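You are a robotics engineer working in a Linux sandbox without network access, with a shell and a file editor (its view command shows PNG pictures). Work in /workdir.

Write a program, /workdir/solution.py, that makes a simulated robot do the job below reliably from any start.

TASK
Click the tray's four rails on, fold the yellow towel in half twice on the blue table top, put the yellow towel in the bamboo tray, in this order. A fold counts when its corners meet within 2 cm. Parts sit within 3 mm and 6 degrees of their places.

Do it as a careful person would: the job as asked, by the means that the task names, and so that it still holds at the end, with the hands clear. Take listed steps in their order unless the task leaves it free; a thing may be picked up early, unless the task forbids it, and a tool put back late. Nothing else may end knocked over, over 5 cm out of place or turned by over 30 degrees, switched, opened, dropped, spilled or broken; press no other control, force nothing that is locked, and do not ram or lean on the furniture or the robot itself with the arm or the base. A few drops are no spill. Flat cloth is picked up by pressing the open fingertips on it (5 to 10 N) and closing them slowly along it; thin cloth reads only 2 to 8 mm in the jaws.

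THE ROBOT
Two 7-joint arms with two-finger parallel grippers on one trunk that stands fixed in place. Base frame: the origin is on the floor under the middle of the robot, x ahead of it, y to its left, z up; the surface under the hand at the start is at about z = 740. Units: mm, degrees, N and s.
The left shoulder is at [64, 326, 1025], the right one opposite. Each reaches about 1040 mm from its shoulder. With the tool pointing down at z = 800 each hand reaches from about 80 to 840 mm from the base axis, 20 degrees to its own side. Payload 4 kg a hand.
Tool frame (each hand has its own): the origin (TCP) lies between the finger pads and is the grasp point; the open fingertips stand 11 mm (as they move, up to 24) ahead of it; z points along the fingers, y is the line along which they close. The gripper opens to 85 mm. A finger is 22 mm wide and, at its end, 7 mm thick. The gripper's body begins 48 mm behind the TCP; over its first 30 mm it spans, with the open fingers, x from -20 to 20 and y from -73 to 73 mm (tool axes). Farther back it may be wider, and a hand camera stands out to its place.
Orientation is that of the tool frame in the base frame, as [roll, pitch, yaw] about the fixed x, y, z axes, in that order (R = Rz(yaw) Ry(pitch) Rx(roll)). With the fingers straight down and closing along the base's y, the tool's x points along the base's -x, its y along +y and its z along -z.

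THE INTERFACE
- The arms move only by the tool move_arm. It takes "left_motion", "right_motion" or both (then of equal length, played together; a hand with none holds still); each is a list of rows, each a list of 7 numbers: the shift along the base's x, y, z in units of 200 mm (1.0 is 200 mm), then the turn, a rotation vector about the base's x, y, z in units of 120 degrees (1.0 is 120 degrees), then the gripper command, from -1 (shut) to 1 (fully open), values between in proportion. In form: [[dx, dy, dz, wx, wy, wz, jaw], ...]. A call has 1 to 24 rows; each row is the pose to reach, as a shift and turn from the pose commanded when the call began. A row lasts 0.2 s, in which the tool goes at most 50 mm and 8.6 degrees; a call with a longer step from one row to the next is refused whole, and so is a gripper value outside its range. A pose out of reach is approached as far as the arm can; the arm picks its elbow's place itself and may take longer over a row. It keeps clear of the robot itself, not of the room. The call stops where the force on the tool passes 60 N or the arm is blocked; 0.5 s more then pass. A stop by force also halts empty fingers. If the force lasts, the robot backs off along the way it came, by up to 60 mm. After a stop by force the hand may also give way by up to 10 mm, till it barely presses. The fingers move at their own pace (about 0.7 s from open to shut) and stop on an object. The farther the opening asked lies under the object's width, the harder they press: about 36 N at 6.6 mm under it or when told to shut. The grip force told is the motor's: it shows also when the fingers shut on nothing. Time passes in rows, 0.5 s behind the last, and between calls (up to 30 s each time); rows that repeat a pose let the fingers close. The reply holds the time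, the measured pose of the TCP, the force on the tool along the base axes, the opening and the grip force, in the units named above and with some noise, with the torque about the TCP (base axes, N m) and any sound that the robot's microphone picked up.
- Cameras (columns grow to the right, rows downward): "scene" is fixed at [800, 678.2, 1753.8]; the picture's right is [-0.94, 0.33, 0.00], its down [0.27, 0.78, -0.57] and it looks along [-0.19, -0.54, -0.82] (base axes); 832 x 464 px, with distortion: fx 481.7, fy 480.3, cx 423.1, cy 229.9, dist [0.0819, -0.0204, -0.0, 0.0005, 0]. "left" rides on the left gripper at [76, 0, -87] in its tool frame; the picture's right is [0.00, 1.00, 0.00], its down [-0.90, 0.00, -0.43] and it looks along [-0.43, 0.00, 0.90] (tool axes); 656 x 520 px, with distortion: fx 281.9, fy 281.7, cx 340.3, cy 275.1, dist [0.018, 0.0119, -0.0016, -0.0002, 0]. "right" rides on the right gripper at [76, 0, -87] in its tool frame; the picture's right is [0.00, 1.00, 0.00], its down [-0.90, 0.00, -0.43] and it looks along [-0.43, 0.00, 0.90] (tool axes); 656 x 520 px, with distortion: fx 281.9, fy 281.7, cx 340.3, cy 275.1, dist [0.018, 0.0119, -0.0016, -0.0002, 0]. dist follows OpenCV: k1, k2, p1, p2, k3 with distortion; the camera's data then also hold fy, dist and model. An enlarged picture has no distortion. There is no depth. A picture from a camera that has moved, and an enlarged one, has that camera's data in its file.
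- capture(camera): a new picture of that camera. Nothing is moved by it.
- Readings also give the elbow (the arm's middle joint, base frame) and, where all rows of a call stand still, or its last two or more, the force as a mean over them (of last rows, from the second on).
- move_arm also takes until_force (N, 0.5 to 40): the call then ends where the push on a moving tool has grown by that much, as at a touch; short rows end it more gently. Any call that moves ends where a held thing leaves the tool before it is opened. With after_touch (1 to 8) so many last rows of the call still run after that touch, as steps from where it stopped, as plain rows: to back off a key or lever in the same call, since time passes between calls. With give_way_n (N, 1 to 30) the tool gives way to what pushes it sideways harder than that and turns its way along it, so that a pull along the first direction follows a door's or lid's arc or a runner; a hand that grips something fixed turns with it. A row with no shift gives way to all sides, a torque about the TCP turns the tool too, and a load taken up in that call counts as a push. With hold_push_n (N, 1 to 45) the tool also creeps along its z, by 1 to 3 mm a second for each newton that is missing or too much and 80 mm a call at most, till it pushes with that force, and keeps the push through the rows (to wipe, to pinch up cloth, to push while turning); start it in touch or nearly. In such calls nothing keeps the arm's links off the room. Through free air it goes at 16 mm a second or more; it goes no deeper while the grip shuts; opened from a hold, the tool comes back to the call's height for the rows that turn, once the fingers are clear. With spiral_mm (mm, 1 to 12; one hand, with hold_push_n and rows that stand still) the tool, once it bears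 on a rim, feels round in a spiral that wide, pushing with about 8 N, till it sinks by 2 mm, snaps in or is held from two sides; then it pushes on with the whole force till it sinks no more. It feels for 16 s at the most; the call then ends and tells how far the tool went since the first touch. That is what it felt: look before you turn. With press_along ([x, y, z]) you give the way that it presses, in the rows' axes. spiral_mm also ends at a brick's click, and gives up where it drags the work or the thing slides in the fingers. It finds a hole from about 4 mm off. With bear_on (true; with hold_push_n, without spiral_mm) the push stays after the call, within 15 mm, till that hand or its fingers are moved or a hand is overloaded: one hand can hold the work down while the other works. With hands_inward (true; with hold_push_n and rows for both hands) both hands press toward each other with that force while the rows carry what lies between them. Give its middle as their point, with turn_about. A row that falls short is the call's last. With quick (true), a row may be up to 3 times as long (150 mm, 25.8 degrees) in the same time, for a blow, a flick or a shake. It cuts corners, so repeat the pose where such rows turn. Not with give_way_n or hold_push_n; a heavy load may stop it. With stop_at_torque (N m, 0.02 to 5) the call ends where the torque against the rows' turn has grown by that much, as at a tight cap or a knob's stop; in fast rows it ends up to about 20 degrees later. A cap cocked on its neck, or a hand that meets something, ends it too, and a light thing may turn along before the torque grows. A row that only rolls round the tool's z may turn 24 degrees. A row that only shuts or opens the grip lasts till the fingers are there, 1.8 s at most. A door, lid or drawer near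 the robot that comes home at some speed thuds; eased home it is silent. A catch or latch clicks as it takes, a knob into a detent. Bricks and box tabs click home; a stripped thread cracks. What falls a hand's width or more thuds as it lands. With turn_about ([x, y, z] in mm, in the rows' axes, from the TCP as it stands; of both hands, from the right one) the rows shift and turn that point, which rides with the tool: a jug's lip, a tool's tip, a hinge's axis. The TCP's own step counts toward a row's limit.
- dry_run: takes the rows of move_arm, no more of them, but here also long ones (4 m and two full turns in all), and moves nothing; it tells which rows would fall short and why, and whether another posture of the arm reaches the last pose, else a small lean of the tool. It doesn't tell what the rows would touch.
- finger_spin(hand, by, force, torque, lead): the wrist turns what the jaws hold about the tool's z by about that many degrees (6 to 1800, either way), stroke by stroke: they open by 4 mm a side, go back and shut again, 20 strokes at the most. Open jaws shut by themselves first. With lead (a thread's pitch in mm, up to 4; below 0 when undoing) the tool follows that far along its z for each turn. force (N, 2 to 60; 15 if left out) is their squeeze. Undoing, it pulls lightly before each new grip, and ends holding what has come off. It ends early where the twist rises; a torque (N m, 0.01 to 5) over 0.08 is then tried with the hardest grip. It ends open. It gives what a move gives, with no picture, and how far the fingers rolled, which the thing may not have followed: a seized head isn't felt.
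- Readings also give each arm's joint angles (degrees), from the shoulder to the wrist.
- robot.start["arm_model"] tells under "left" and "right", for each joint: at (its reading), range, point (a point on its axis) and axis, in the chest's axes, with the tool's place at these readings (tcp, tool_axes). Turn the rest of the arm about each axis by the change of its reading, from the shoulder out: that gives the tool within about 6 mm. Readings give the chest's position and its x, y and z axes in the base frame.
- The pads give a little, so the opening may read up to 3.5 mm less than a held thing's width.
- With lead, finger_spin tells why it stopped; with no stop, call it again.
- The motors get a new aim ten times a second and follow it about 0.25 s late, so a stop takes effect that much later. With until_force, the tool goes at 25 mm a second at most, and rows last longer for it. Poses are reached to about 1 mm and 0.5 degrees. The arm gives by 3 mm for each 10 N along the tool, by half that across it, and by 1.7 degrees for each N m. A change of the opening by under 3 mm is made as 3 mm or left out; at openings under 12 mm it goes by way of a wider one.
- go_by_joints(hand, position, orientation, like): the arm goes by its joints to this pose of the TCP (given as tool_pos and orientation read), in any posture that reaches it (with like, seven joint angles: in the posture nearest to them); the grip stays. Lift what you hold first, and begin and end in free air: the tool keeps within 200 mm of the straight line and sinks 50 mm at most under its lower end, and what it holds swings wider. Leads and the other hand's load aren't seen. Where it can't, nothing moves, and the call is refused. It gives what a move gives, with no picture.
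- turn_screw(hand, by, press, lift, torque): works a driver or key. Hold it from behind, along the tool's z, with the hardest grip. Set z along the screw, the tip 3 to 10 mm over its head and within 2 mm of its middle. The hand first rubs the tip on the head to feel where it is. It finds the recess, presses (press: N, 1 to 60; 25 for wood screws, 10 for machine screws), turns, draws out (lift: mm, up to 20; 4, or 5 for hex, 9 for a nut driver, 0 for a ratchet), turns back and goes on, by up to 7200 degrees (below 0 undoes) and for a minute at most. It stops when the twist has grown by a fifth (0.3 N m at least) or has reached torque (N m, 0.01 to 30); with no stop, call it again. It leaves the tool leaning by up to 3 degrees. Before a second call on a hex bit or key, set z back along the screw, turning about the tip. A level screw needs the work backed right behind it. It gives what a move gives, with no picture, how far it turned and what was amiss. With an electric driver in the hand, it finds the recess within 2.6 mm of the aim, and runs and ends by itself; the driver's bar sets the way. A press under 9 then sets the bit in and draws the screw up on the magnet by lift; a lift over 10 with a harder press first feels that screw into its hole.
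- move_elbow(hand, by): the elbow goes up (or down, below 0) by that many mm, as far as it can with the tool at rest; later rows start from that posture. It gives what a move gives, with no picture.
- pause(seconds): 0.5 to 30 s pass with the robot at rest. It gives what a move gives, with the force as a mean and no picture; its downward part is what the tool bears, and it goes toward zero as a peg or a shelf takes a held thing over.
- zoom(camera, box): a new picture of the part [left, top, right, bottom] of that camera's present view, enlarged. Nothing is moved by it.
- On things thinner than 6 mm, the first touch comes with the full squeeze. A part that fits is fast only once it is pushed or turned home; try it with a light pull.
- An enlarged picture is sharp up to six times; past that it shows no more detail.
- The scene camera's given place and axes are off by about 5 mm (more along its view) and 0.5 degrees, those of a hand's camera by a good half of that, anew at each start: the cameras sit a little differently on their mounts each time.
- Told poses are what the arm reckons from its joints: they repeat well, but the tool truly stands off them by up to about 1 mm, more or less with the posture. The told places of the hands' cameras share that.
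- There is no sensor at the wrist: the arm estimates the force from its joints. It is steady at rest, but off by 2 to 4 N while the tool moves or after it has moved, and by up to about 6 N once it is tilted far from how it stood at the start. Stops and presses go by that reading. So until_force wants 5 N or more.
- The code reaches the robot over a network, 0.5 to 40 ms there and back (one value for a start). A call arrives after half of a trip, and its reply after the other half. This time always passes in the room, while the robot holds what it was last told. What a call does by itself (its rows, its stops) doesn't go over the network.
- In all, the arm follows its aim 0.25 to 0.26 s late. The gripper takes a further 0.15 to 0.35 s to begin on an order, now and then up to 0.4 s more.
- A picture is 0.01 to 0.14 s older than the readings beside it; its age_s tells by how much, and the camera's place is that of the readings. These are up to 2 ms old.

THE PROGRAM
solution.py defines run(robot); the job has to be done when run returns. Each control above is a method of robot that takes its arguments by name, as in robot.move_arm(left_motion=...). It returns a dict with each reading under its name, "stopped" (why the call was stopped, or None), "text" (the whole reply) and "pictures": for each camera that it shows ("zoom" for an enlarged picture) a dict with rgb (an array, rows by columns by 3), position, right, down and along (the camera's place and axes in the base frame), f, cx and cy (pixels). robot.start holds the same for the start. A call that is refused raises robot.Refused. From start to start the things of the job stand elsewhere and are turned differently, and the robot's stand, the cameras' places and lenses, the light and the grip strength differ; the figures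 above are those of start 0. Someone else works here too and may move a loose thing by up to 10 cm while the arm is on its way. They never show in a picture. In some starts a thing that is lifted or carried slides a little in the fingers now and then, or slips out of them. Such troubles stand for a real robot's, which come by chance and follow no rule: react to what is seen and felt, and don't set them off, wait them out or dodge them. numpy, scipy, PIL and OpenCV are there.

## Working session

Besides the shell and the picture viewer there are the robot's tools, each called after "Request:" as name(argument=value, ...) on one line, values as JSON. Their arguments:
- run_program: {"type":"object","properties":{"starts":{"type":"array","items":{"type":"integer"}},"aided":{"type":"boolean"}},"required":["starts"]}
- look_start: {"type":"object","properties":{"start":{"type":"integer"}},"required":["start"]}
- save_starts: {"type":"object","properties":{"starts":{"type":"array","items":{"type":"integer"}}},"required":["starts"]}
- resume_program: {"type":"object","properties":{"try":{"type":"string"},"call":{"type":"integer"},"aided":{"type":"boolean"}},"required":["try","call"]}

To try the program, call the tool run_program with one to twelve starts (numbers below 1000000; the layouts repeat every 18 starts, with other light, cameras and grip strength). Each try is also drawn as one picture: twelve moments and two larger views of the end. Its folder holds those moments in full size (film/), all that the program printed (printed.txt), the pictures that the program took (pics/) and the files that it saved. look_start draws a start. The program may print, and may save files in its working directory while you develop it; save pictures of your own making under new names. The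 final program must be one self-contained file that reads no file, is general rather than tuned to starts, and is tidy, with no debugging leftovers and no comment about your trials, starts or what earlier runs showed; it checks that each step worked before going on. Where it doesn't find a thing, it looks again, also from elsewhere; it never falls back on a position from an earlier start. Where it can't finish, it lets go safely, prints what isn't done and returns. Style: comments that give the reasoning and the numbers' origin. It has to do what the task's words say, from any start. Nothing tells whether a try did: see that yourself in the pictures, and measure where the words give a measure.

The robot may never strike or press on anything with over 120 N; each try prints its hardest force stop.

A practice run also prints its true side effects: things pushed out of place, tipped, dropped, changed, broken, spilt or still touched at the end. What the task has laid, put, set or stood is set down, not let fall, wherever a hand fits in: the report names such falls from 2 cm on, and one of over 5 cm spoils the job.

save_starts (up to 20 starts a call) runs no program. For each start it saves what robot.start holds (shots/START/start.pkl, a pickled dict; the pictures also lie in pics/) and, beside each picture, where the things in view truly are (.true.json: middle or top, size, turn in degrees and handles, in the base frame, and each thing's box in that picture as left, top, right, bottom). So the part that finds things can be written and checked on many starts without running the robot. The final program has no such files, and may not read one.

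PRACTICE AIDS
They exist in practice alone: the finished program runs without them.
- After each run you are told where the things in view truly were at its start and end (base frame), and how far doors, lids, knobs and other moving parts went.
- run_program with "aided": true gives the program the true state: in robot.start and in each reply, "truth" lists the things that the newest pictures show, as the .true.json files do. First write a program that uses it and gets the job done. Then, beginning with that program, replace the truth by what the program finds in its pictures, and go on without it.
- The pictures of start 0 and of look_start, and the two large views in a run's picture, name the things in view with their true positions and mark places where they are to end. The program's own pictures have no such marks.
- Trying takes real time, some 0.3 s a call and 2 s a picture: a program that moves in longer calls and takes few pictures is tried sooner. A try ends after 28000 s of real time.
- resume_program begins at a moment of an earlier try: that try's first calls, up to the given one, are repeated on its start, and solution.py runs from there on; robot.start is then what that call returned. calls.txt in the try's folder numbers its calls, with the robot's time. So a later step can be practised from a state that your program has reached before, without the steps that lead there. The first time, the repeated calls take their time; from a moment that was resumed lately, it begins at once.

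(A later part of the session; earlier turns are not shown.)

```bash
cd /workdir; cat dev/tray.py dev/railwork.py
```

```text
# ---------------------------------------------------------------- seeing the tray

TRAY_HALF = np.array([150.0, 113.0])     # outer half length and half width
RIM = 14.0                               # width of the rim; the pins stand on its middle line
FLOOR_Z, RIM_Z, RAIL_TOP = 748.0, 766.0, 792.0
LONG, SHORT = 210.0, 140.0               # the rails' lengths


def slot(tray, k):
    """Middle, outward direction and rail length of side k of the tray (x, y, heading of its length)."""
    out = way(tray[2] + 90.0 * k)
    return tray[:2] + out * (TRAY_HALF[k % 2] - RIM / 2), out, (SHORT, LONG)[k % 2]


def search_tray(view, middle, reach):
    """The rectangle within reach of middle that has bamboo inside and, on most sides, none outside."""
    cell, best = 3.0, (0.0, None)
    level = grid(middle, 0, (reach + 200, reach + 200), RIM_Z - 8, cell)
    # The towel counts half: it may lie in the tray, but folded once it is also just the tray's size.
    wood = view.sample(level, ramp(view.red, 0.15, 0.3) * (1 - ramp(view.yellow - view.red, 0.3, 0.45) / 2) * view.seen)
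    blue = view.sample(level, view.blue)
    n = len(level)
    length, width = np.round(2 * TRAY_HALF / cell).astype(int)
    for heading in np.arange(0.0, 180.0, 2.0):
        turn = cv2.getRotationMatrix2D(((n - 1) / 2, (n - 1) / 2), -heading, 1.0)
        w, b = cv2.warpAffine(wood, turn, (n, n)), cv2.warpAffine(blue, turn, (n, n))
        # The neighbouring table is wood too: only blue all round tells the tray from it.
        blue_within = cv2.blur(b, (width, length))
        ring = (cv2.blur(b, (width + 10, length + 10)) * (width + 10) * (length + 10)
                - blue_within * width * length) / (10 * (width + length + 10))
        score = (cv2.blur(w, (width, length)) - 4 * blue_within).clip(0) ** 2 * ring
        i, j = np.unravel_index(score.argmax(), score.shape)
        if score[i, j] > best[0]:
            u, v = (np.array([i, j]) - (n - 1) / 2) * cell
            best = (score[i, j], np.array([*(middle + u * way(heading) + v * across(way(heading))), heading]))
    return best[1] if best[0] > 0.2 else None


def tray_outline(view, tray, filled, span):
    """Pixels on the tray's outline against the blue top, each with its side and height."""
    found = []
    for k in range(4):
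        _, out, length = slot(tray, k)
        base = tray[:2] + out * TRAY_HALF[k % 2]
        outside = (view.place[:2] - base) @ out
        if abs(outside) < 6:
            continue
        z = TABLE_Z if outside > 0 else RIM_Z       # from outside, the wall's foot is the outline
        t = np.arange(-TRAY_HALF[1 - k % 2] + 6, TRAY_HALF[1 - k % 2] - 5, 3.0)
        if k in filled and outside < 0:
            t = t[np.abs(t) > length / 2 + 4]
        points = at(base, z) + t[:, None] * at(across(out), 0)
        normals = np.tile(at(out, 0), (len(t), 1))
        points = points + view.edges(points, normals, span)[:, None] * normals
        sides = points[:, None] + np.array([-2.5, 2.5])[None, :, None] * normals[:, None]
        red, yellow = view.sample(sides, view.red), view.sample(sides, view.yellow)
        bamboo = (yellow[:, 0] - red[:, 0] > -0.03) & (yellow[:, 0] - red[:, 0] < 0.35)
        good = view.shows(sides).all(1) & (red[:, 0] - red[:, 1] > 0.17) & bamboo
        found += [(*uv, k, z) for uv in view.pixels(points[good])]
    return np.array(found).reshape(-1, 4)


def fit_tray(views, tray, filled, mount=None):
    """Refine the tray's pose on its outline. Given a mount and views from several headings, the
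    camera's mounting error is solved with it. The pose is None if too little of the outline fits."""
    x = np.concatenate([tray, [0.0], [] if mount is None else mount])
    for span in (12.0, 5.0, 2.5):
        outlines = [tray_outline(v, x[:3], filled, span) for v in views]
        if sum(map(len, outlines)) < 20:
            return None, mount

        def misses(x):
            parts = []
            for view, o in zip(views, outlines):
                if mount is not None:
                    view.correct(x[4:])
                side = o[:, 2].astype(int)
                p = view.on_level(o[:, :2], o[:, 3])[:, :2] - x[:2]
                parts.append((p * way(x[2] + 90.0 * side).T).sum(1) - TRAY_HALF[side % 2] - x[3])
            # x[3] takes up the blur of the edge; the mount is told to about 3 mm and 0.3 degrees.
            parts.append(x[3:] / np.array([0.3, 3, 3, 3, 0.3, 0.3, 0.3])[:len(x) - 3])
            return np.concatenate(parts)

        x = least_squares(misses, x, loss="soft_l1", f_scale=0.3).x
    side = np.concatenate([o[:, 2] for o in outlines]) % 2
    close = np.abs(misses(x)[:len(side)]) < 1.2
    if close.mean() < 0.7 or min((close & (side == a)).sum() for a in (0, 1)) < 10:
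        return None, mount
    return x[:3], (None if mount is None else x[4:])


# ---------------------------------------------------------------- handling the tray

BAR_AHEAD = 12.0        # an upright rail's bar is held this far ahead of the TCP: the pads cover it
SEATED_Z = RIM_Z + BAR_HEIGHT[UPRIGHT] + BAR_AHEAD      # the TCP's height on a rail that is home
CARRY_Z = 865.0         # clear of the crumpled towel, which stands 70 high


def update_tray(bench, *views):
    """Measure the tray afresh, and search round its old place if someone has moved it.
    Its sides keep their numbers."""
    tray, _ = fit_tray(views, bench.tray, bench.filled)
    if tray is None:
        rough = search_tray(views[0], bench.tray[:2], 160)
        if rough is None:
            return False
        rough[2] = bench.tray[2] + wrap(rough[2] - bench.tray[2], 180)
        tray, _ = fit_tray(views, rough, bench.filled)
    if tray is not None:
        bench.tray = tray
    return tray is not None


def locate_tray(bench):
    """Look for the tray where it was, then over the whole top. Returns the picture that showed it."""
    for shift in (None, (-50, -280), (60, -330), (-60, -60), (-120, -400)):
        if shift:
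            rough = search_tray(bench.look_at("right", bench.table + shift, 540), bench.table + shift, 330)
            if rough is None:
                continue
            if bench.tray is not None:
                rough[2] = bench.tray[2] + wrap(rough[2] - bench.tray[2], 180)
            bench.tray = rough
        if bench.tray is not None:
            view = bench.look_at("right", bench.tray[:2], 430)
            if update_tray(bench, view):
                return view
    raise Stuck("the tray was not found")


def calibrate_on_tray(bench):
    """The pins take a rail only within 1.5 mm, and the camera's told place is off by 3. Seen from
    three headings the tray must stay put, which gives the camera's true place."""
    for _ in range(3):
        locate_tray(bench)
        bearing = outward("right", bench.tray)
        views = [bench.look_at("right", bench.tray[:2], 300, bearing + turn) for turn in (120, 0, -120)]
        tray, mount = fit_tray(views, bench.tray, bench.filled, np.zeros(6))
        if tray is not None:
            bench.tray, bench.mount["right"] = tray, mount
            return
    raise Stuck("the tray could not be measured")


def drag_tray(bench, goal):
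    """Slide the tray to that pose by the middle of one side, and see where it came to stand."""
    for _ in range(3):
        start = bench.tray.copy()
        if dist(start[:2], goal[:2]) < 12 and abs(goal[2] - start[2]) < 5:
            return
        stages = [start + (goal - start) * t for t in np.linspace(0, 1, 7)]
        # The side that stays nearest the shoulder is the surest to be in reach all the way.
        k = min(range(4), key=lambda k: max(dist(slot(t, k)[0], (420, -326)) for t in stages))
        z = SEATED_Z - 2 if k in bench.filled else FLOOR_Z + TIP + 4
        middle, out, _ = slot(stages[3], k)
        heading = heading_near("right", middle, angle(across(out)), 180) - stages[3][2]
        path = [pose(at(slot(t, k)[0], z), heading + t[2], opening=0) for t in stages]
        bench.move(right=changed(path[0], at(path[0], CARRY_Z), opening=40))
        if not take_hold(bench, "right", changed(path[0], opening=40)):
            locate_tray(bench)
            continue
        try:
            bench.move(right=path[1:], step=12, turn=4)
        finally:
            bench.grip("right", 40)
            bench.lift("right", CARRY_Z)
        locate_tray(bench)
    if dist(bench.tray[:2], goal[:2]) > 25 or abs(goal[2] - bench.tray[2]) > 12:
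        raise Mishap("the tray did not follow the hand")


def take_hold(bench, hand, q):
    """Come down on a rail or the tray's rim, feeling for the last stretch, and shut the jaws on it."""
    bench.move(**{hand: changed(q, shift=-30 * axes(q)[:, 2])})
    # The fingertips may meet the tray's floor or the table a little early, but nothing higher.
    if not bench.move(**{hand: q}, step=5, until_force=12) or bench.q[hand][2] < q[2] + 11:
        bench.grip(hand, 0)
        if holds_bar(bench, hand):
            return True
        bench.grip(hand, q[6])
    bench.lift(hand, CARRY_Z)
    return False


def holds_bar(bench, hand):
    return bench.q[hand][6] < 5 and 10 < bench.width(hand) < 22     # 13 to 15, or 19 over its edges


# ---------------------------------------------------------------- clicking the rails on

def can_reach(hand, xy):
    return in_reach(hand, pose(at(xy, CARRY_Z), 0))


def rail_ends(rail):
    return rail.middle[:2] + np.outer([1, -1], way(rail.heading)) * rail.length / 2


def hand_for(rail):
    """Only the right hand reaches the tray, and it needs the rail upright; the left can turn one over to it."""
    return "right" if rail.roll == UPRIGHT else "left"


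def measure_rail(bench, hand, rough):
    """Look at a rail from the side and from above. That tells how it lies and, after a fall, how high."""
    heading = heading_near(hand, rough.middle, rough.heading, 180)
    side = across(way(heading))
    side *= np.sign(side @ ([480, 100 * SIDE[hand]] - rough.middle[:2]))
    views = [bench.look_at(hand, rough.middle[:2] + s * side, 320, heading) for s in (180, 0)][::-1]
    close = find_rails(views[0], bench, rough.middle[:2], 60, 1)
    if not close:
        return None
    rail = close[0][0]
    round_it = grid(rail.middle, rail.heading, (rail.length / 2 + 15, 32), TABLE_Z, 8.0)[:, [0, -1]]
    alone = ((views[0].sample(round_it, views[0].red) < 0.15) | (bench.inside(round_it) < 12)).mean() > 0.95
    rail = fit_rail([(v, rail_evidence(v, bench)) for v in views], rail, TABLE_Z if alone else TABLE_Z + 70)
    if alone and hand == "left":        # it lies on the top, so a wrong height is the camera's error
        error = (TABLE_Z - foot_of(rail)) / views[0].R[2, 2]
        bench.mount[hand][2] += error
        rail = rail._replace(middle=rail.middle + error * views[0].R[2])
    if alone or foot_of(rail) < TABLE_Z + 6:
        rail = rail._replace(middle=at(rail.middle, TABLE_Z + BAR_HEIGHT[rail.roll]), pitch=0.0)
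    return rail


def loose_rails(bench, skip):
    """Rough places of loose rails: those in the overview, then those that show from elsewhere."""
    def ranked(views):
        found = [f for v in views for f in find_rails(v, bench, v.place[:2] - [60, 0], 450, 4 - len(bench.filled))]
        # One that fell on the tray is in the way. Lying ones come next: they leave room to move the others.
        found.sort(key=lambda f: (f[1] < 0.3, dist(f[0].middle[:2], bench.tray[:2]) > 190,
                                  f[0].roll != LYING, f[0].middle[1]))
        return [rail for rail, _ in found]

    first = ranked(bench.overview)
    yield from first[skip:] + first[:skip]
    for hand, shift in (("left", (90, 200)), ("right", (90, -200)), ("left", (-170, 50)), ("right", (-120, -380))):
        yield from ranked([bench.look_at(hand, bench.table + shift, 480)])


def spot_rail(bench, skip):
    """A loose rail and the hand that is to take it, which has measured it."""
    for rough in loose_rails(bench, skip):
        hand = hand_for(rough)
        if not can_reach(hand, rough.middle):
            hand = min(HANDS, key=lambda h: dist(rough.middle, SHOULDER[h]))
        rail = measure_rail(bench, hand, rough)
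        if rail and hand_for(rail) != hand and can_reach(OTHER[hand], rail.middle):
            hand = OTHER[hand]
            rail = measure_rail(bench, hand, rail)
        if rail:
            return hand, rail
    raise Mishap("no loose rail was found")


def pick_rail(bench, hand, rail, along, lean=(0.0, 0.0)):
    """Take the rail that far from its middle along its heading and lift it. Returns the grasp."""
    point = rail.middle + along * axis_of(rail)
    lean = lean + np.clip(rail.pitch, -25, 25) * way(rail.heading)
    q = reaching(hand, point, heading_near(hand, rail.middle, rail.heading, 180), lean, 34)
    # A rail that lies flat is taken with the fingertips 2 mm over the table.
    q[:3] = point - axes(q)[:, 2] * (BAR_AHEAD if rail.roll == UPRIGHT else TIP + 2 - BAR_HEIGHT[rail.roll])
    bench.move(**{hand: changed(q, shift=-90 * axes(q)[:, 2])})
    if not take_hold(bench, hand, q):
        raise Mishap("the jaws missed the rail")
    q = bench.q[hand].copy()
    bench.lift(hand, CARRY_Z)
    return q


def free_place(bench, hand):
    """Middle and heading for a rail on the open top, where both hands reach it."""
    cell = 5.0
    level = grid((520, 0), 0, (300, 450), TABLE_Z, cell)
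    votes = sum(v.sample(level, 2.0 * v.blue - v.seen) for v in bench.overview)
    room = ndimage.distance_transform_edt((votes > 0) & (bench.inside(level) > 20)) * cell
    spots = np.array([p for p in level[::3, ::3, :2].reshape(-1, 2)
                      if p[0] > 330 and all(dist(p, SHOULDER[h][:2]) < 670 for h in HANDS)])
    places = []
    for heading in range(0, 180, 15):
        line = spots[:, None] + np.linspace(-LONG / 2, LONG / 2, 15)[:, None] * way(heading)
        clear = ndimage.map_coordinates(room, np.moveaxis(line - level[0, 0, :2], 2, 0) / cell, order=1).min(1)
        # 55 mm all round is room enough; beyond that the shorter way is better.
        merit = np.minimum(clear, 55) - 0.01 * np.linalg.norm(spots - bench.q[hand][:2], axis=1)
        places.append((merit.max(), heading, spots[merit.argmax()]))
    _, heading, spot = max(places)
    return spot, heading_near(hand, spot, heading, 180)


def set_down(bench, hand, along=0.0):
    """Put the held rail, whose middle lies that far toward the camera, on a free part of the top."""
    spot, heading = free_place(bench, hand)
    q = pose(at(spot - along * way(heading), CARRY_Z), heading, opening=0)
    bench.lift(hand, CARRY_Z)
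    bench.move(**{hand: q})
    bench.move(**{hand: changed(q, at(q, 800))})
    bench.move(**{hand: changed(q, at(q, 752))}, step=5, until_force=6)
    bench.grip(hand, 36)
    bench.lift(hand, CARRY_Z)


def move_rail(bench, hand, rail, shift):
    """Move a rail into the open: from the top's edge, from on top of something, or toward the other hand.
    shift moves the grasp along it."""
    ends = rail_ends(rail)
    inner = 1.0 if bench.inside(ends[0]) > bench.inside(ends[1]) else -1.0
    along = np.clip(shift + inner * (rail.length / 2 - 60) * (bench.inside(ends).min() < 12),
                    35 - rail.length / 2, rail.length / 2 - 35)     # between the posts
    point, side = rail.middle[:2] + along * way(rail.heading), across(way(rail.heading))
    # Things stand 6 cm beyond the edge, and the knuckles are as wide: the hand leans away from them.
    side *= np.sign(bench.inside(point - side) - bench.inside(point + side))
    grasp = pick_rail(bench, hand, rail, along, 15 * side * (bench.inside(point) < 30))
    set_down(bench, hand, -along * way(rail.heading) @ way(grasp[3]))


def hand_over(bench, rail):
    """The left hand takes the rail and passes it to the right one. Each leans 45 degrees toward the
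    other, so the rail comes a quarter turn nearer to upright."""
    grasp = pick_rail(bench, "left", rail, -30.0)      # between the middle and a short rail's post
    place = np.array([max(bench.table[0] - 120, 480.0), bench.table[1] + 30, CARRY_Z + 15])
    turned = abs(wrap(grasp[3] - rail.heading)) > 90
    giver = pose(place, -180.0 * turned, (0, -45), 0)
    giver[:3] += [-30, 0, 0] - axes(giver)[:, 2] * (grasp[2] - rail.middle[2])
    taker = pose(place, 0, (0, 45), 40)
    taker[:3] += [12, 0, 0] - axes(taker)[:, 2] * BAR_AHEAD
    ready = changed(taker, shift=-90 * axes(taker)[:, 2])
    bench.move(left=giver, right=ready)
    bench.move(right=taker, step=25)
    bench.grip("right", 0)
    if not holds_bar(bench, "right"):
        bench.grip("right", 40)
        bench.move(right=ready)
        raise Mishap("the right hand missed the rail")
    bench.grip("left", 40)
    bench.move(left=changed(bench.q["left"], shift=-90 * axes(giver)[:, 2]))


def rail_in_hand(view, q, length):
    """How far toward the camera the held rail's middle lies from the TCP, from where its end shows."""
    evidence = (2 * rail_coloured(view) - 1) * view.seen
    shifts = np.arange(-40.0, 106.0 - length / 2, 0.25)     # the picture ends 107 ahead of the TCP
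    rails = [Rail(q[:3] + at(s * way(q[3]), -BAR_AHEAD), q[3], length, UPRIGHT) for s in shifts]
    merits = [(evidence[window] * cover).sum() for window, cover in (rail_mask(view, r) for r in rails)]
    k = int(np.argmax(ndimage.gaussian_filter1d(merits, 2.0)))
    if not 4 < k < len(shifts) - 4 or rail_score(view, evidence, rails[k])[1] < -0.1:
        raise Mishap("the rail does not sit right in the hand")
    return shifts[k] + 1.2      # its rounded end makes it look that much shorter


def seat_rail(bench, length):
    """Press the rail that the right hand holds onto the pins of a free side, until it clicks."""
    sides = [k for k in range(4) if k not in bench.filled and slot(bench.tray, k)[2] == length]
    if not sides:
        raise Mishap("the rail's length was misjudged")
    k = max(sides, key=lambda k: dist(slot(bench.tray, k)[0], SHOULDER["right"][:2]))
    for attempt in range(4):
        middle, out, _ = slot(bench.tray, k)
        heading = heading_near("right", middle, angle(across(out)), 180)
        # The whole tray only fits in the picture crosswise. From the last pose, the held rail's end
        # shows against the tray's light floor.
        looks = [(heading, 30, 1000)]
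        if length == LONG:
            looks = [(heading_near("right", middle, heading + 90, 180), 30, 1000), (heading, 100, 970)]
        views, before = [], bench.tray
        for turn, back, z in looks:
            bench.move(right=pose(at(before[:2] - back * way(turn), z), turn, opening=0), left=aside("left"))
            views.append(bench.look("right"))
        if not update_tray(bench, *views):
            raise Mishap("the tray is not where it was")
        if dist(before[:2], bench.tray[:2]) > 25:
            continue
        shift = rail_in_hand(views[-1], bench.q["right"], length)
        middle, out, _ = slot(bench.tray, k)
        heading += wrap(angle(across(out)) - heading, 180)
        # The posts meet the pins' tips 10 mm above home.
        home = pose(at(middle - shift * way(heading), SEATED_Z), heading, opening=0)
        bench.move(right=[changed(home, shift=(0, 0, z)) for z in (60, 28)])
        clicks = bench.clicks
        if bench.move(right=changed(home, shift=(0, 0, -12)), step=3, until_force=8):
            feel = {"spiral_mm": 3} if attempt else {}
            bench.move(right=bench.q["right"], rest=8, hold_push_n=30 + 3 * attempt, **feel)
        if bench.clicks > clicks:
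            bench.filled.add(k)
            bench.grip("right", 40)
            bench.lift("right", CARRY_Z)
            return
        bench.lift("right", CARRY_Z)
    raise Mishap("the rail did not click home")


def empty_hands(bench):
    """After a mishap, a rail that a hand still holds goes back on the table."""
    for hand in sorted(HANDS, key=lambda h: holds_bar(bench, h)):
        if holds_bar(bench, hand):
            bench.move(**{OTHER[hand]: aside(OTHER[hand])})
            set_down(bench, hand)
        elif bench.q[hand][6] < 5 or bench.q[hand][2] < CARRY_Z - 5:
            bench.grip(hand, 40)
            bench.lift(hand, CARRY_Z + 40)


def check_rails(bench):
    """Strike off each side whose rail does not show in its place."""
    view = locate_tray(bench)
    evidence = (2 * rail_coloured(view) - 1) * view.seen
    bench.filled = {k for k in bench.filled if rail_score(view, evidence, seated_rail(bench.tray, k))[1] > 0.45}


def bring_tray_in_reach(bench):
    sides = [slot(bench.tray, k)[0] for k in range(4) if k not in bench.filled]
    beyond = max(dist(m, SHOULDER["right"][:2]) for m in sides) - 690
    if beyond > 0:
        if bench.tray_home is None:
            bench.tray_home = bench.tray.copy()
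        drag_tray(bench, bench.tray - [*(beyond + 25) * way(outward("right", bench.tray)), 0])
    return beyond > 0


def click_rails_on(bench):
    calibrate_on_tray(bench)
    mishaps = 0     # in a row; what fails again is tried with another grasp, then with another rail
    for _ in range(32):
        try:
            empty_hands(bench)
            if len(bench.filled) == 4:
                check_rails(bench)
            if len(bench.filled) == 4:
                return
            if not update_tray(bench, bench.look_over()[1]):
                locate_tray(bench)
            if bring_tray_in_reach(bench):
                continue
            hand, rail = spot_rail(bench, mishaps // 5)
            if (mishaps > 1 or hand != hand_for(rail) or foot_of(rail) > TABLE_Z + 1
                    or bench.inside(rail_ends(rail)).min() < 12):
                move_rail(bench, hand, rail, (0, 0, 35, -35, 0)[mishaps % 5])
            elif hand == "left":
                hand_over(bench, rail)
            else:       # a little toward the camera, so that even a long rail's end is in the picture
                pick_rail(bench, hand, rail, 14 * way(heading_near(hand, rail.middle, rail.heading, 180) - rail.heading)[0])
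            if holds_bar(bench, "right") and rail.roll != OVERTURNED:
                seat_rail(bench, rail.length)
            mishaps = 0
        except Mishap as mishap:
            print("Trying again, because", mishap)
            mishaps += 1
    raise Stuck("not all rails went on")


def survey(bench):
    for hand in HANDS:
        bench.reset_posture(hand, viewing(hand, (560.0, 280.0 * SIDE[hand], TABLE_Z), 0, 560))
    bench.move(**{h: changed(bench.q[h], opening=85) for h in HANDS})
    bench.table = find_table([bench.look(hand) for hand in HANDS])
```

```bash
cd /workdir; ls dev/old runs/057* | head -60; grep -n "def stow" -A28 dev/old/*.py | head -120
```

```text
dev/old:
base0.py
dbg.py
e1.py
e10.py
e11.py
e12.py
e13.py
e14.py
e15.py
e16.py
e17.py
e18.py
e19.py
e2.py
e3.py
e4.py
e5.py
e6.py
e7.py
e8.py
e9.py
ex.py
foldwork_scoop2.py
lib.py
lib_057.py
towel2.py
towelwork1.py
towelwork2.py
towelwork_crease.py
towelwork_tent.py
tray.py

runs/057_start71:
c021.png
c065.png
c093.png
calls.txt
film
film.png
joints.txt
log.txt
pics
printed.txt
solution.py
state.pkl
state21.pkl
state65.pkl
state93.pkl
dev/old/foldwork_scoop2.py:254:def stow(bench, shape):
dev/old/foldwork_scoop2.py-255-    """Carry the twice folded towel by its hems into the tray, which stands crosswise, and trail it in."""
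dev/old/foldwork_scoop2.py-256-    crease, corner = shape.side(2)
dev/old/foldwork_scoop2.py-257-    heading, turn = angle(crease - corner), 180 + wrap(bench.tray[2] - 90, 180)
dev/old/foldwork_scoop2.py-258-    inward, ahead, length = -across(way(heading)), -across(way(turn)), TOWEL[0] / 2
dev/old/foldwork_scoop2.py-259-    holds = {"left": Hold(36.0, 20.0, P['sturn'], -18.0), "right": Hold(BITE, NIP, -180.0, P['sl'])}
dev/old/foldwork_scoop2.py-260-    corners = take_side(bench, corner, crease, inward, holds["left"], 4)
dev/old/foldwork_scoop2.py-261-    hems = bench.tray[:2] + (P['sy'] - length / 2) * ahead
dev/old/foldwork_scoop2.py-262-    corners = hang_up(bench, holds, corners, heading, inward, hems + length * ahead, turn, length + 80, 1.3)
dev/old/foldwork_scoop2.py-263-    corners = {h: corners[h] - length * ahead for h in HANDS}
dev/old/foldwork_scoop2.py-264-    floor = FLOOR_Z - TABLE_Z
dev/old/foldwork_scoop2.py-265-    for far, high in ((1.0, 1.05), (0.75, 0.88), (0.3, 0.42), (0.0, 0.0)):
dev/old/foldwork_scoop2.py-266-        down = holding(holds, corners, turn, ahead, lambda h: (holds[h].depth + far * (length - holds[h].depth),
dev/old/foldwork_scoop2.py-267-                                                               floor + P['sz'] * (1 - far) + high * (length - holds[h].depth)))
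dev/old/foldwork_scoop2.py-268-        carry(bench, [down], 12)
dev/old/foldwork_scoop2.py-269-    release(bench, holds, down, -ahead)
dev/old/foldwork_scoop2.py-270-    bench.towel = bench.tray[:2]
--
dev/old/towelwork2.py:192:def stow(bench, cloth):
dev/old/towelwork2.py-193-    """Carry the twice folded towel into the tray, which stands crosswise within reach of both hands."""
dev/old/towelwork2.py-194-    shape = cloth.shape(-20)
dev/old/towelwork2.py-195-    span, gap, lap = 85.0, shape.size[1] - 52, 26.0
dev/old/towelwork2.py-196-    free = shape.size[0] - span - lap
dev/old/towelwork2.py-197-    heading = angle(np.subtract(*shape.side(2)))
dev/old/towelwork2.py-198-    ahead = way(heading - 90)
dev/old/towelwork2.py-199-    held = shape.side_middle(2) + ahead * (lap + span)
dev/old/towelwork2.py-200-    pinch(bench, cloth, held - ahead * span / 2, heading, gap, span, ahead)
dev/old/towelwork2.py-201-    turn = 90 + wrap(bench.tray[2] - 90, 180)
dev/old/towelwork2.py-202-    inward = way(turn - 90)
dev/old/towelwork2.py-203-    goal = bench.tray[:2] + inward * (shape.size[0] / 2 - free)
dev/old/towelwork2.py-204-    carry(bench, [abreast(held + 0.6 * free * ahead, heading, gap, TABLE_Z + free + 10)]
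dev/old/towelwork2.py-205-          + swing_round((held + free * ahead, heading, 900), (goal + inward * free, turn, 900), gap), 15)
dev/old/towelwork2.py-206-    carry(bench, [abreast(goal + inward * s, turn, gap, FLOOR_Z + z) for s, z in ((free, free + 15), (-8, lap + 8), (5, 10), (0, 9))], 15)
dev/old/towelwork2.py-207-    unpinch(bench, span, inward)
dev/old/towelwork2.py-208-    bench.towel = bench.tray[:2]
dev/old/towelwork2.py-209-    let_go(bench)
--
dev/old/towelwork_crease.py:228:def stow(bench, cloth):
dev/old/towelwork_crease.py-229-    """Carry the twice folded towel into the tray, which stands crosswise within reach of both hands."""
dev/old/towelwork_crease.py-230-    shape = cloth.shape(-20)
dev/old/towelwork_crease.py-231-    span, gap, lap = 85.0, shape.size[1] - 52, 26.0
dev/old/towelwork_crease.py-232-    free = shape.size[0] - span - lap
dev/old/towelwork_crease.py-233-    heading = angle(np.subtract(*shape.side(2)))
dev/old/towelwork_crease.py-234-    ahead = way(heading - 90)
dev/old/towelwork_crease.py-235-    held = shape.side_middle(2) + ahead * (lap + span)
dev/old/towelwork_crease.py-236-    pinch(bench, cloth, held - ahead * span / 2, heading, gap, span, ahead)
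dev/old/towelwork_crease.py-237-    turn = 90 + wrap(bench.tray[2] - 90, 180)
dev/old/towelwork_crease.py-238-    inward = way(turn - 90)
dev/old/towelwork_crease.py-239-    goal = bench.tray[:2] + inward * (shape.size[0] / 2 - free)
dev/old/towelwork_crease.py-240-    carry(bench, [abreast(held + 0.6 * free * ahead, heading, gap, TABLE_Z + free + 10)]
dev/old/towelwork_crease.py-241-          + swing_round((held + free * ahead, heading, 900), (goal + inward * free, turn, 900), gap), 15)
dev/old/towelwork_crease.py-242-    carry(bench, [abreast(goal + inward * s, turn, gap, FLOOR_Z + z) for s, z in ((free, free + 15), (-8, lap + 8), (5, 10), (0, 9))], 15)
dev/old/towelwork_crease.py-243-    unpinch(bench, span, inward)
dev/old/towelwork_crease.py-244-    bench.towel = bench.tray[:2]
dev/old/towelwork_crease.py-245-    let_go(bench)
--
dev/old/towelwork_tent.py:370:def stow(bench, shape):
dev/old/towelwork_tent.py-371-    """Carry the twice folded towel into the tray, which stands crosswise. The hands pinch up a ridge of all
dev/old/towelwork_tent.py-372-    four layers right behind the corners, so that these can't shift, and draw it flat again in the tray."""
dev/old/towelwork_tent.py-373-    lap, span, length = P['lap'], P['span'], TOWEL[1] / 2
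dev/old/towelwork_tent.py-374-    holds = {h: Hold(lap, 26.0, 0.0, 0.0) for h in HANDS}
dev/old/towelwork_tent.py-375-    corners = dict(zip(("right", "left"), shape.side(0)))
dev/old/towelwork_tent.py-376-    heading = angle(corners["left"] - corners["right"])
dev/old/towelwork_tent.py-377-
dev/old/towelwork_tent.py-378-    def jaws(far, high, opening=0.0):
dev/old/towelwork_tent.py-379-        inward = across(way(heading))
dev/old/towelwork_tent.py-380-        shut = holding(holds, corners, heading, inward, lambda hold: (far, high))
dev/old/towelwork_tent.py-381-        return {h: finger_pose(changed(q, opening=opening), inward) for h, q in shut.items()}
dev/old/towelwork_tent.py-382-
dev/old/towelwork_tent.py-383-    def stroke(openings, push):     # the finger by the corners stands still
dev/old/towelwork_tent.py-384-        bench.move(**{h: bench.q[h] for h in HANDS}, rest=6, hold_push_n=push)
dev/old/towelwork_tent.py-385-        inward = at(across(way(heading)), 0)
dev/old/towelwork_tent.py-386-        bench.move(**{h: [changed(bench.q[h], opening=w, shift=inward * (w - bench.width(h)) / 2) for w in openings]
dev/old/towelwork_tent.py-387-                      for h in HANDS}, rest=2, hold_push_n=push)
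dev/old/towelwork_tent.py-388-
dev/old/towelwork_tent.py-389-    hover(bench, jaws(lap, 14, span), 70)
dev/old/towelwork_tent.py-390-    bench.move(**jaws(lap, 14, span))
dev/old/towelwork_tent.py-391-    stroke(np.linspace(span - 4, 0, 16), 8)
dev/old/towelwork_tent.py-392-    free, floor = length - lap - span, FLOOR_Z - TABLE_Z
dev/old/towelwork_tent.py-393-    stations = [jaws(lap + 10, 40), jaws(lap + 30, 150)]
dev/old/towelwork_tent.py-394-    carry(bench, stations, 15)
dev/old/towelwork_tent.py-395-    width, heading = dist(*corners.values()), 90 + wrap(bench.tray[2] - 90, 180)
dev/old/towelwork_tent.py-396-    corners = ends(bench.tray[:2] - across(way(heading)) * length / 2, heading, width)
dev/old/towelwork_tent.py-397-    carry(bench, [jaws(135, 150)], 20)
dev/old/towelwork_tent.py-398-    for far, high in ((135, free + 30), (105, free - 3), (lap - 8, lap + 10), (lap + 5, 13), (lap, 11)):
```

```bash
cd /workdir; sed -n '/FOLD1/,$p' runs/066_start71/log.txt | cut -c1-210 | head -60; cat dev/rails.py | head -60
```

```text
[96 421s] FOLD1 [322.7 228.3 327.4 217.7] [4.9 9.8 9.8 5.7] 2.04
[103 431s]   pinched [[401,-17,1],[417,-30,2],[385,282,2],[392,290,1]] (21 314 11 307 299 321) w 8.80 84.8 tips [[592,24,1],[400,-400,256]] top 26
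[103 431s]    corners ([618.2 -13.3])
[107 439s]    guess [404.1 -29.1] seen [421.6 -32.6]
[108 439s]   under [[413,-25,1],[425,-35,2],[391,275,1],[398,284,1]] (16 312 11 309 301 320) w 4.00 71.6 tips [[582,27,63],[495,-13,32]] top 88
[112 445s]   scooped [[403,-23,22],[415,-31,24],[392,273,2],[399,282,1]] (15 306 11 306 297 314) w 4.00 2.30 tips [[581,27,63],[438,0,7]] top 88
[115 453s]   carried [[606,-78,334],[618,-68,347],[617,-62,39],[614,-51,33]] (20 308 13 302 296 314) w 4.00 2.30 tips [[687,98,307],[623,-41,317]] top 351
[121 461s]    corners ([589.  193.6] [498.9 -10.6])
[125 464s] TRIAL 0.90 crease (165.5 101.5)
[126 464s]   at C [[458,0,59],[473,11,61],[497,-11,3],[499,-5,3]] (19 67 6 70 69 66) w 4.00 2.30 tips [[516,195,35],[454,39,40]] top 61
[129 468s]   open [[498,15,31],[512,17,15],[499,3,4],[501,9,2]] (21 22 7 30 30 19) w 43.9 23.7 tips [[569,187,9],[466,24,21]] top 31
[133 471s]   off [[500,9,5],[514,15,7],[499,3,3],[501,9,2]] (15 20 6 3 6 15) w 43.9 23.7 tips [[566,176,89],[505,11,74]] top 27
[138 475s] see 0.27 [[500,9,745],[514,15,747],[499,3,743],[501,9,742]] (15 20 6 3 6 15) 0.26 767
[138 475s] FOLD2 [161.4 236.1 166.6 228. ] [5.  5.  5.9 5.9] 8.06 [[605.1 202.1]
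 [465.8 283.8]
 [355.5  75. ]
 [503.3  -1.9]]
[141 479s] > drag_tray [ 490. -330.   90.]
[155 501s] see 0.27 [[500,9,745],[514,15,747],[499,3,743],[501,9,742]] (15 20 6 3 6 15) 0.26 767
[162 512s]   pinched [[465,23,4],[501,14,5],[488,3,3],[491,8,1]] (37 17 6 30 30 12) w 6.80 85.2 tips [[399,103,2],[401,-399,256]] top 40
[162 512s]    corners ([360.5  77.9])
[164 513s]   carried [[443,31,28],[482,13,10],[472,2,10],[475,7,8]] (47 15 6 45 45 9) w 4.40 85.2 tips [[405,103,68],[401,-399,256]] top 100
[166 518s]    guess [503.3  -1.6] seen [477.9  10.7]
[167 518s]   under [[443,31,28],[482,13,10],[472,2,10],[475,7,8]] (47 15 6 45 45 9) w 4.40 70.5 tips [[405,103,67],[467,29,32]] top 100
[171 523s]   scooped [[444,18,31],[486,11,29],[478,3,30],[488,33,11]] (43 11 37 51 37 28) w 4.40 4.00 tips [[405,103,66],[474,45,9]] top 94
[174 531s]   carried [[531,-239,315],[571,-226,308],[568,-238,315],[564,-219,282]] (43 14 38 51 37 28) w 4.40 4.00 tips [[448,-215,269],[545,-215,278]] top 315
[176 532s]   carried [[529,-235,257],[570,-223,248],[566,-234,256],[562,-219,221]] (44 14 38 51 37 28) w 4.40 4.00 tips [[447,-215,206],[544,-216,218]] top 257
[178 534s]   carried [[529,-285,227],[570,-273,218],[566,-285,226],[563,-269,191]] (44 15 39 52 37 28) w 4.40 4.00 tips [[447,-263,179],[544,-266,187]] top 227
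[180 537s]   carried [[530,-374,143],[570,-362,135],[567,-374,143],[563,-358,108]] (43 15 39 51 37 28) w 4.40 4.00 tips [[446,-347,100],[544,-356,104]] top 143
[182 539s]   carried [[529,-434,66],[569,-423,56],[566,-433,65],[562,-418,30]] (43 14 38 51 37 27) w 4.40 4.00 tips [[447,-404,27],[543,-415,26]] top 66
[184 541s]   open [[529,-436,62],[569,-424,59],[562,-434,66],[563,-417,30]] (42 14 40 50 33 30) w 43.9 24.4 tips [[446,-426,31],[542,-404,30]] top 66
[188 543s]   off [[539,-458,14],[577,-448,26],[575,-458,11],[572,-449,12]] (41 18 10 34 36 15) w 43.9 24.4 tips [[446,-426,112],[544,-416,107]] top 42
[194 547s]   reset right
[197 562s] see 0.26 [[539,-458,754],[577,-448,766],[575,-458,751],[572,-449,752]] (41 18 10 34 36 15) 0.26 782
[197 562s] STOWED [226.8 157.9 225.  168.4] [6.5 6.5 7.2 8.4] [ 507.2 -336.2] [ 494.2 -329.1   89.4]


# ---------------------------------------------------------------- seeing the rails

BAR_WIDE, BAR_THICK, POST = 15.0, 12.0, 14.0    # a bar, with a hollow round post under each end
POST_IN = 10.0                                  # a post's axis lies this far from the rail's end
UPRIGHT, LYING, OVERTURNED = 0.0, 90.0, 180.0   # a lying rail has its posts to the left of its heading
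BAR_HEIGHT = {UPRIGHT: POST + BAR_THICK / 2, LYING: BAR_WIDE / 2, OVERTURNED: BAR_THICK / 2}
OFF_HEIGHT = 8.0                                # a camera's told height may be off by this much

Rail = namedtuple("Rail", "middle heading length roll pitch", defaults=[0.0])     # middle: the bar's, in space


def axis_of(rail):
    level, rise = way(rail.pitch)
    return at(level * way(rail.heading), rise)


def foot_of(rail):
    return rail.middle[2] - BAR_HEIGHT[rail.roll]


def seated_rail(tray, k):
    middle, out, length = slot(tray, k)
    return Rail(at(middle, RIM_Z + BAR_HEIGHT[UPRIGHT]), angle(across(out)), length, UPRIGHT)


def rail_mask(view, rail):
    """The picture's window round the rail, and the share of each of its pixels that the rail covers."""
    along, left = axis_of(rail), at(across(way(rail.heading)), 0)
    posts = way(rail.roll) @ [np.cross(left, along), left]
    frame = np.array([along, posts, np.cross(along, posts)])
    bar = np.array([[i, j, k] for i in (-1, 1) for j in (-1, 1) for k in (-1, 1)]) * 0.5
    ring = BAR_WIDE / 2 * way(np.arange(0, 360, 30))
    post = np.array([[u, n, w] for n in (BAR_THICK / 2, BAR_THICK / 2 + POST) for u, w in ring.T])
    end = np.array([rail.length / 2 - POST_IN, 0, 0])
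    parts = [view.pixels(rail.middle + p @ frame)
             for p in (bar * [rail.length, BAR_THICK, BAR_WIDE], post + end, post - end)]
    size = np.array(view.seen.shape[::-1])
    low = np.clip(np.vstack(parts).min(0) - 1, 0, size - 2).astype(int)
    high = np.clip(np.vstack(parts).max(0) + 2, low + 1, size).astype(int)
    fine = np.zeros(3 * (high - low)[::-1], np.uint8)       # drawn three times as fine as the picture
    for p in parts:
        cv2.fillConvexPoly(fine, cv2.convexHull(np.round((p - low) * 3 + 1).astype(np.int32)), 255)
    cover = cv2.resize(fine, None, fx=1 / 3, fy=1 / 3, interpolation=cv2.INTER_AREA) / np.float32(255)
    return np.s_[low[1]:high[1], low[0]:high[0]], cover


def rail_coloured(view):
    return ramp(view.red, 0.1, 0.3) * ramp(view.red - view.yellow, -0.04, 0.04) * view.seen


def blank(evidence, view, rail):
    window, cover = rail_mask(view, rail)
    spot = np.zeros(evidence.shape, np.uint8)
    spot[window] = cover > 0
    evidence[cv2.dilate(spot, disc(3)) > 0] = -0.2


def rail_evidence(view, bench):
```

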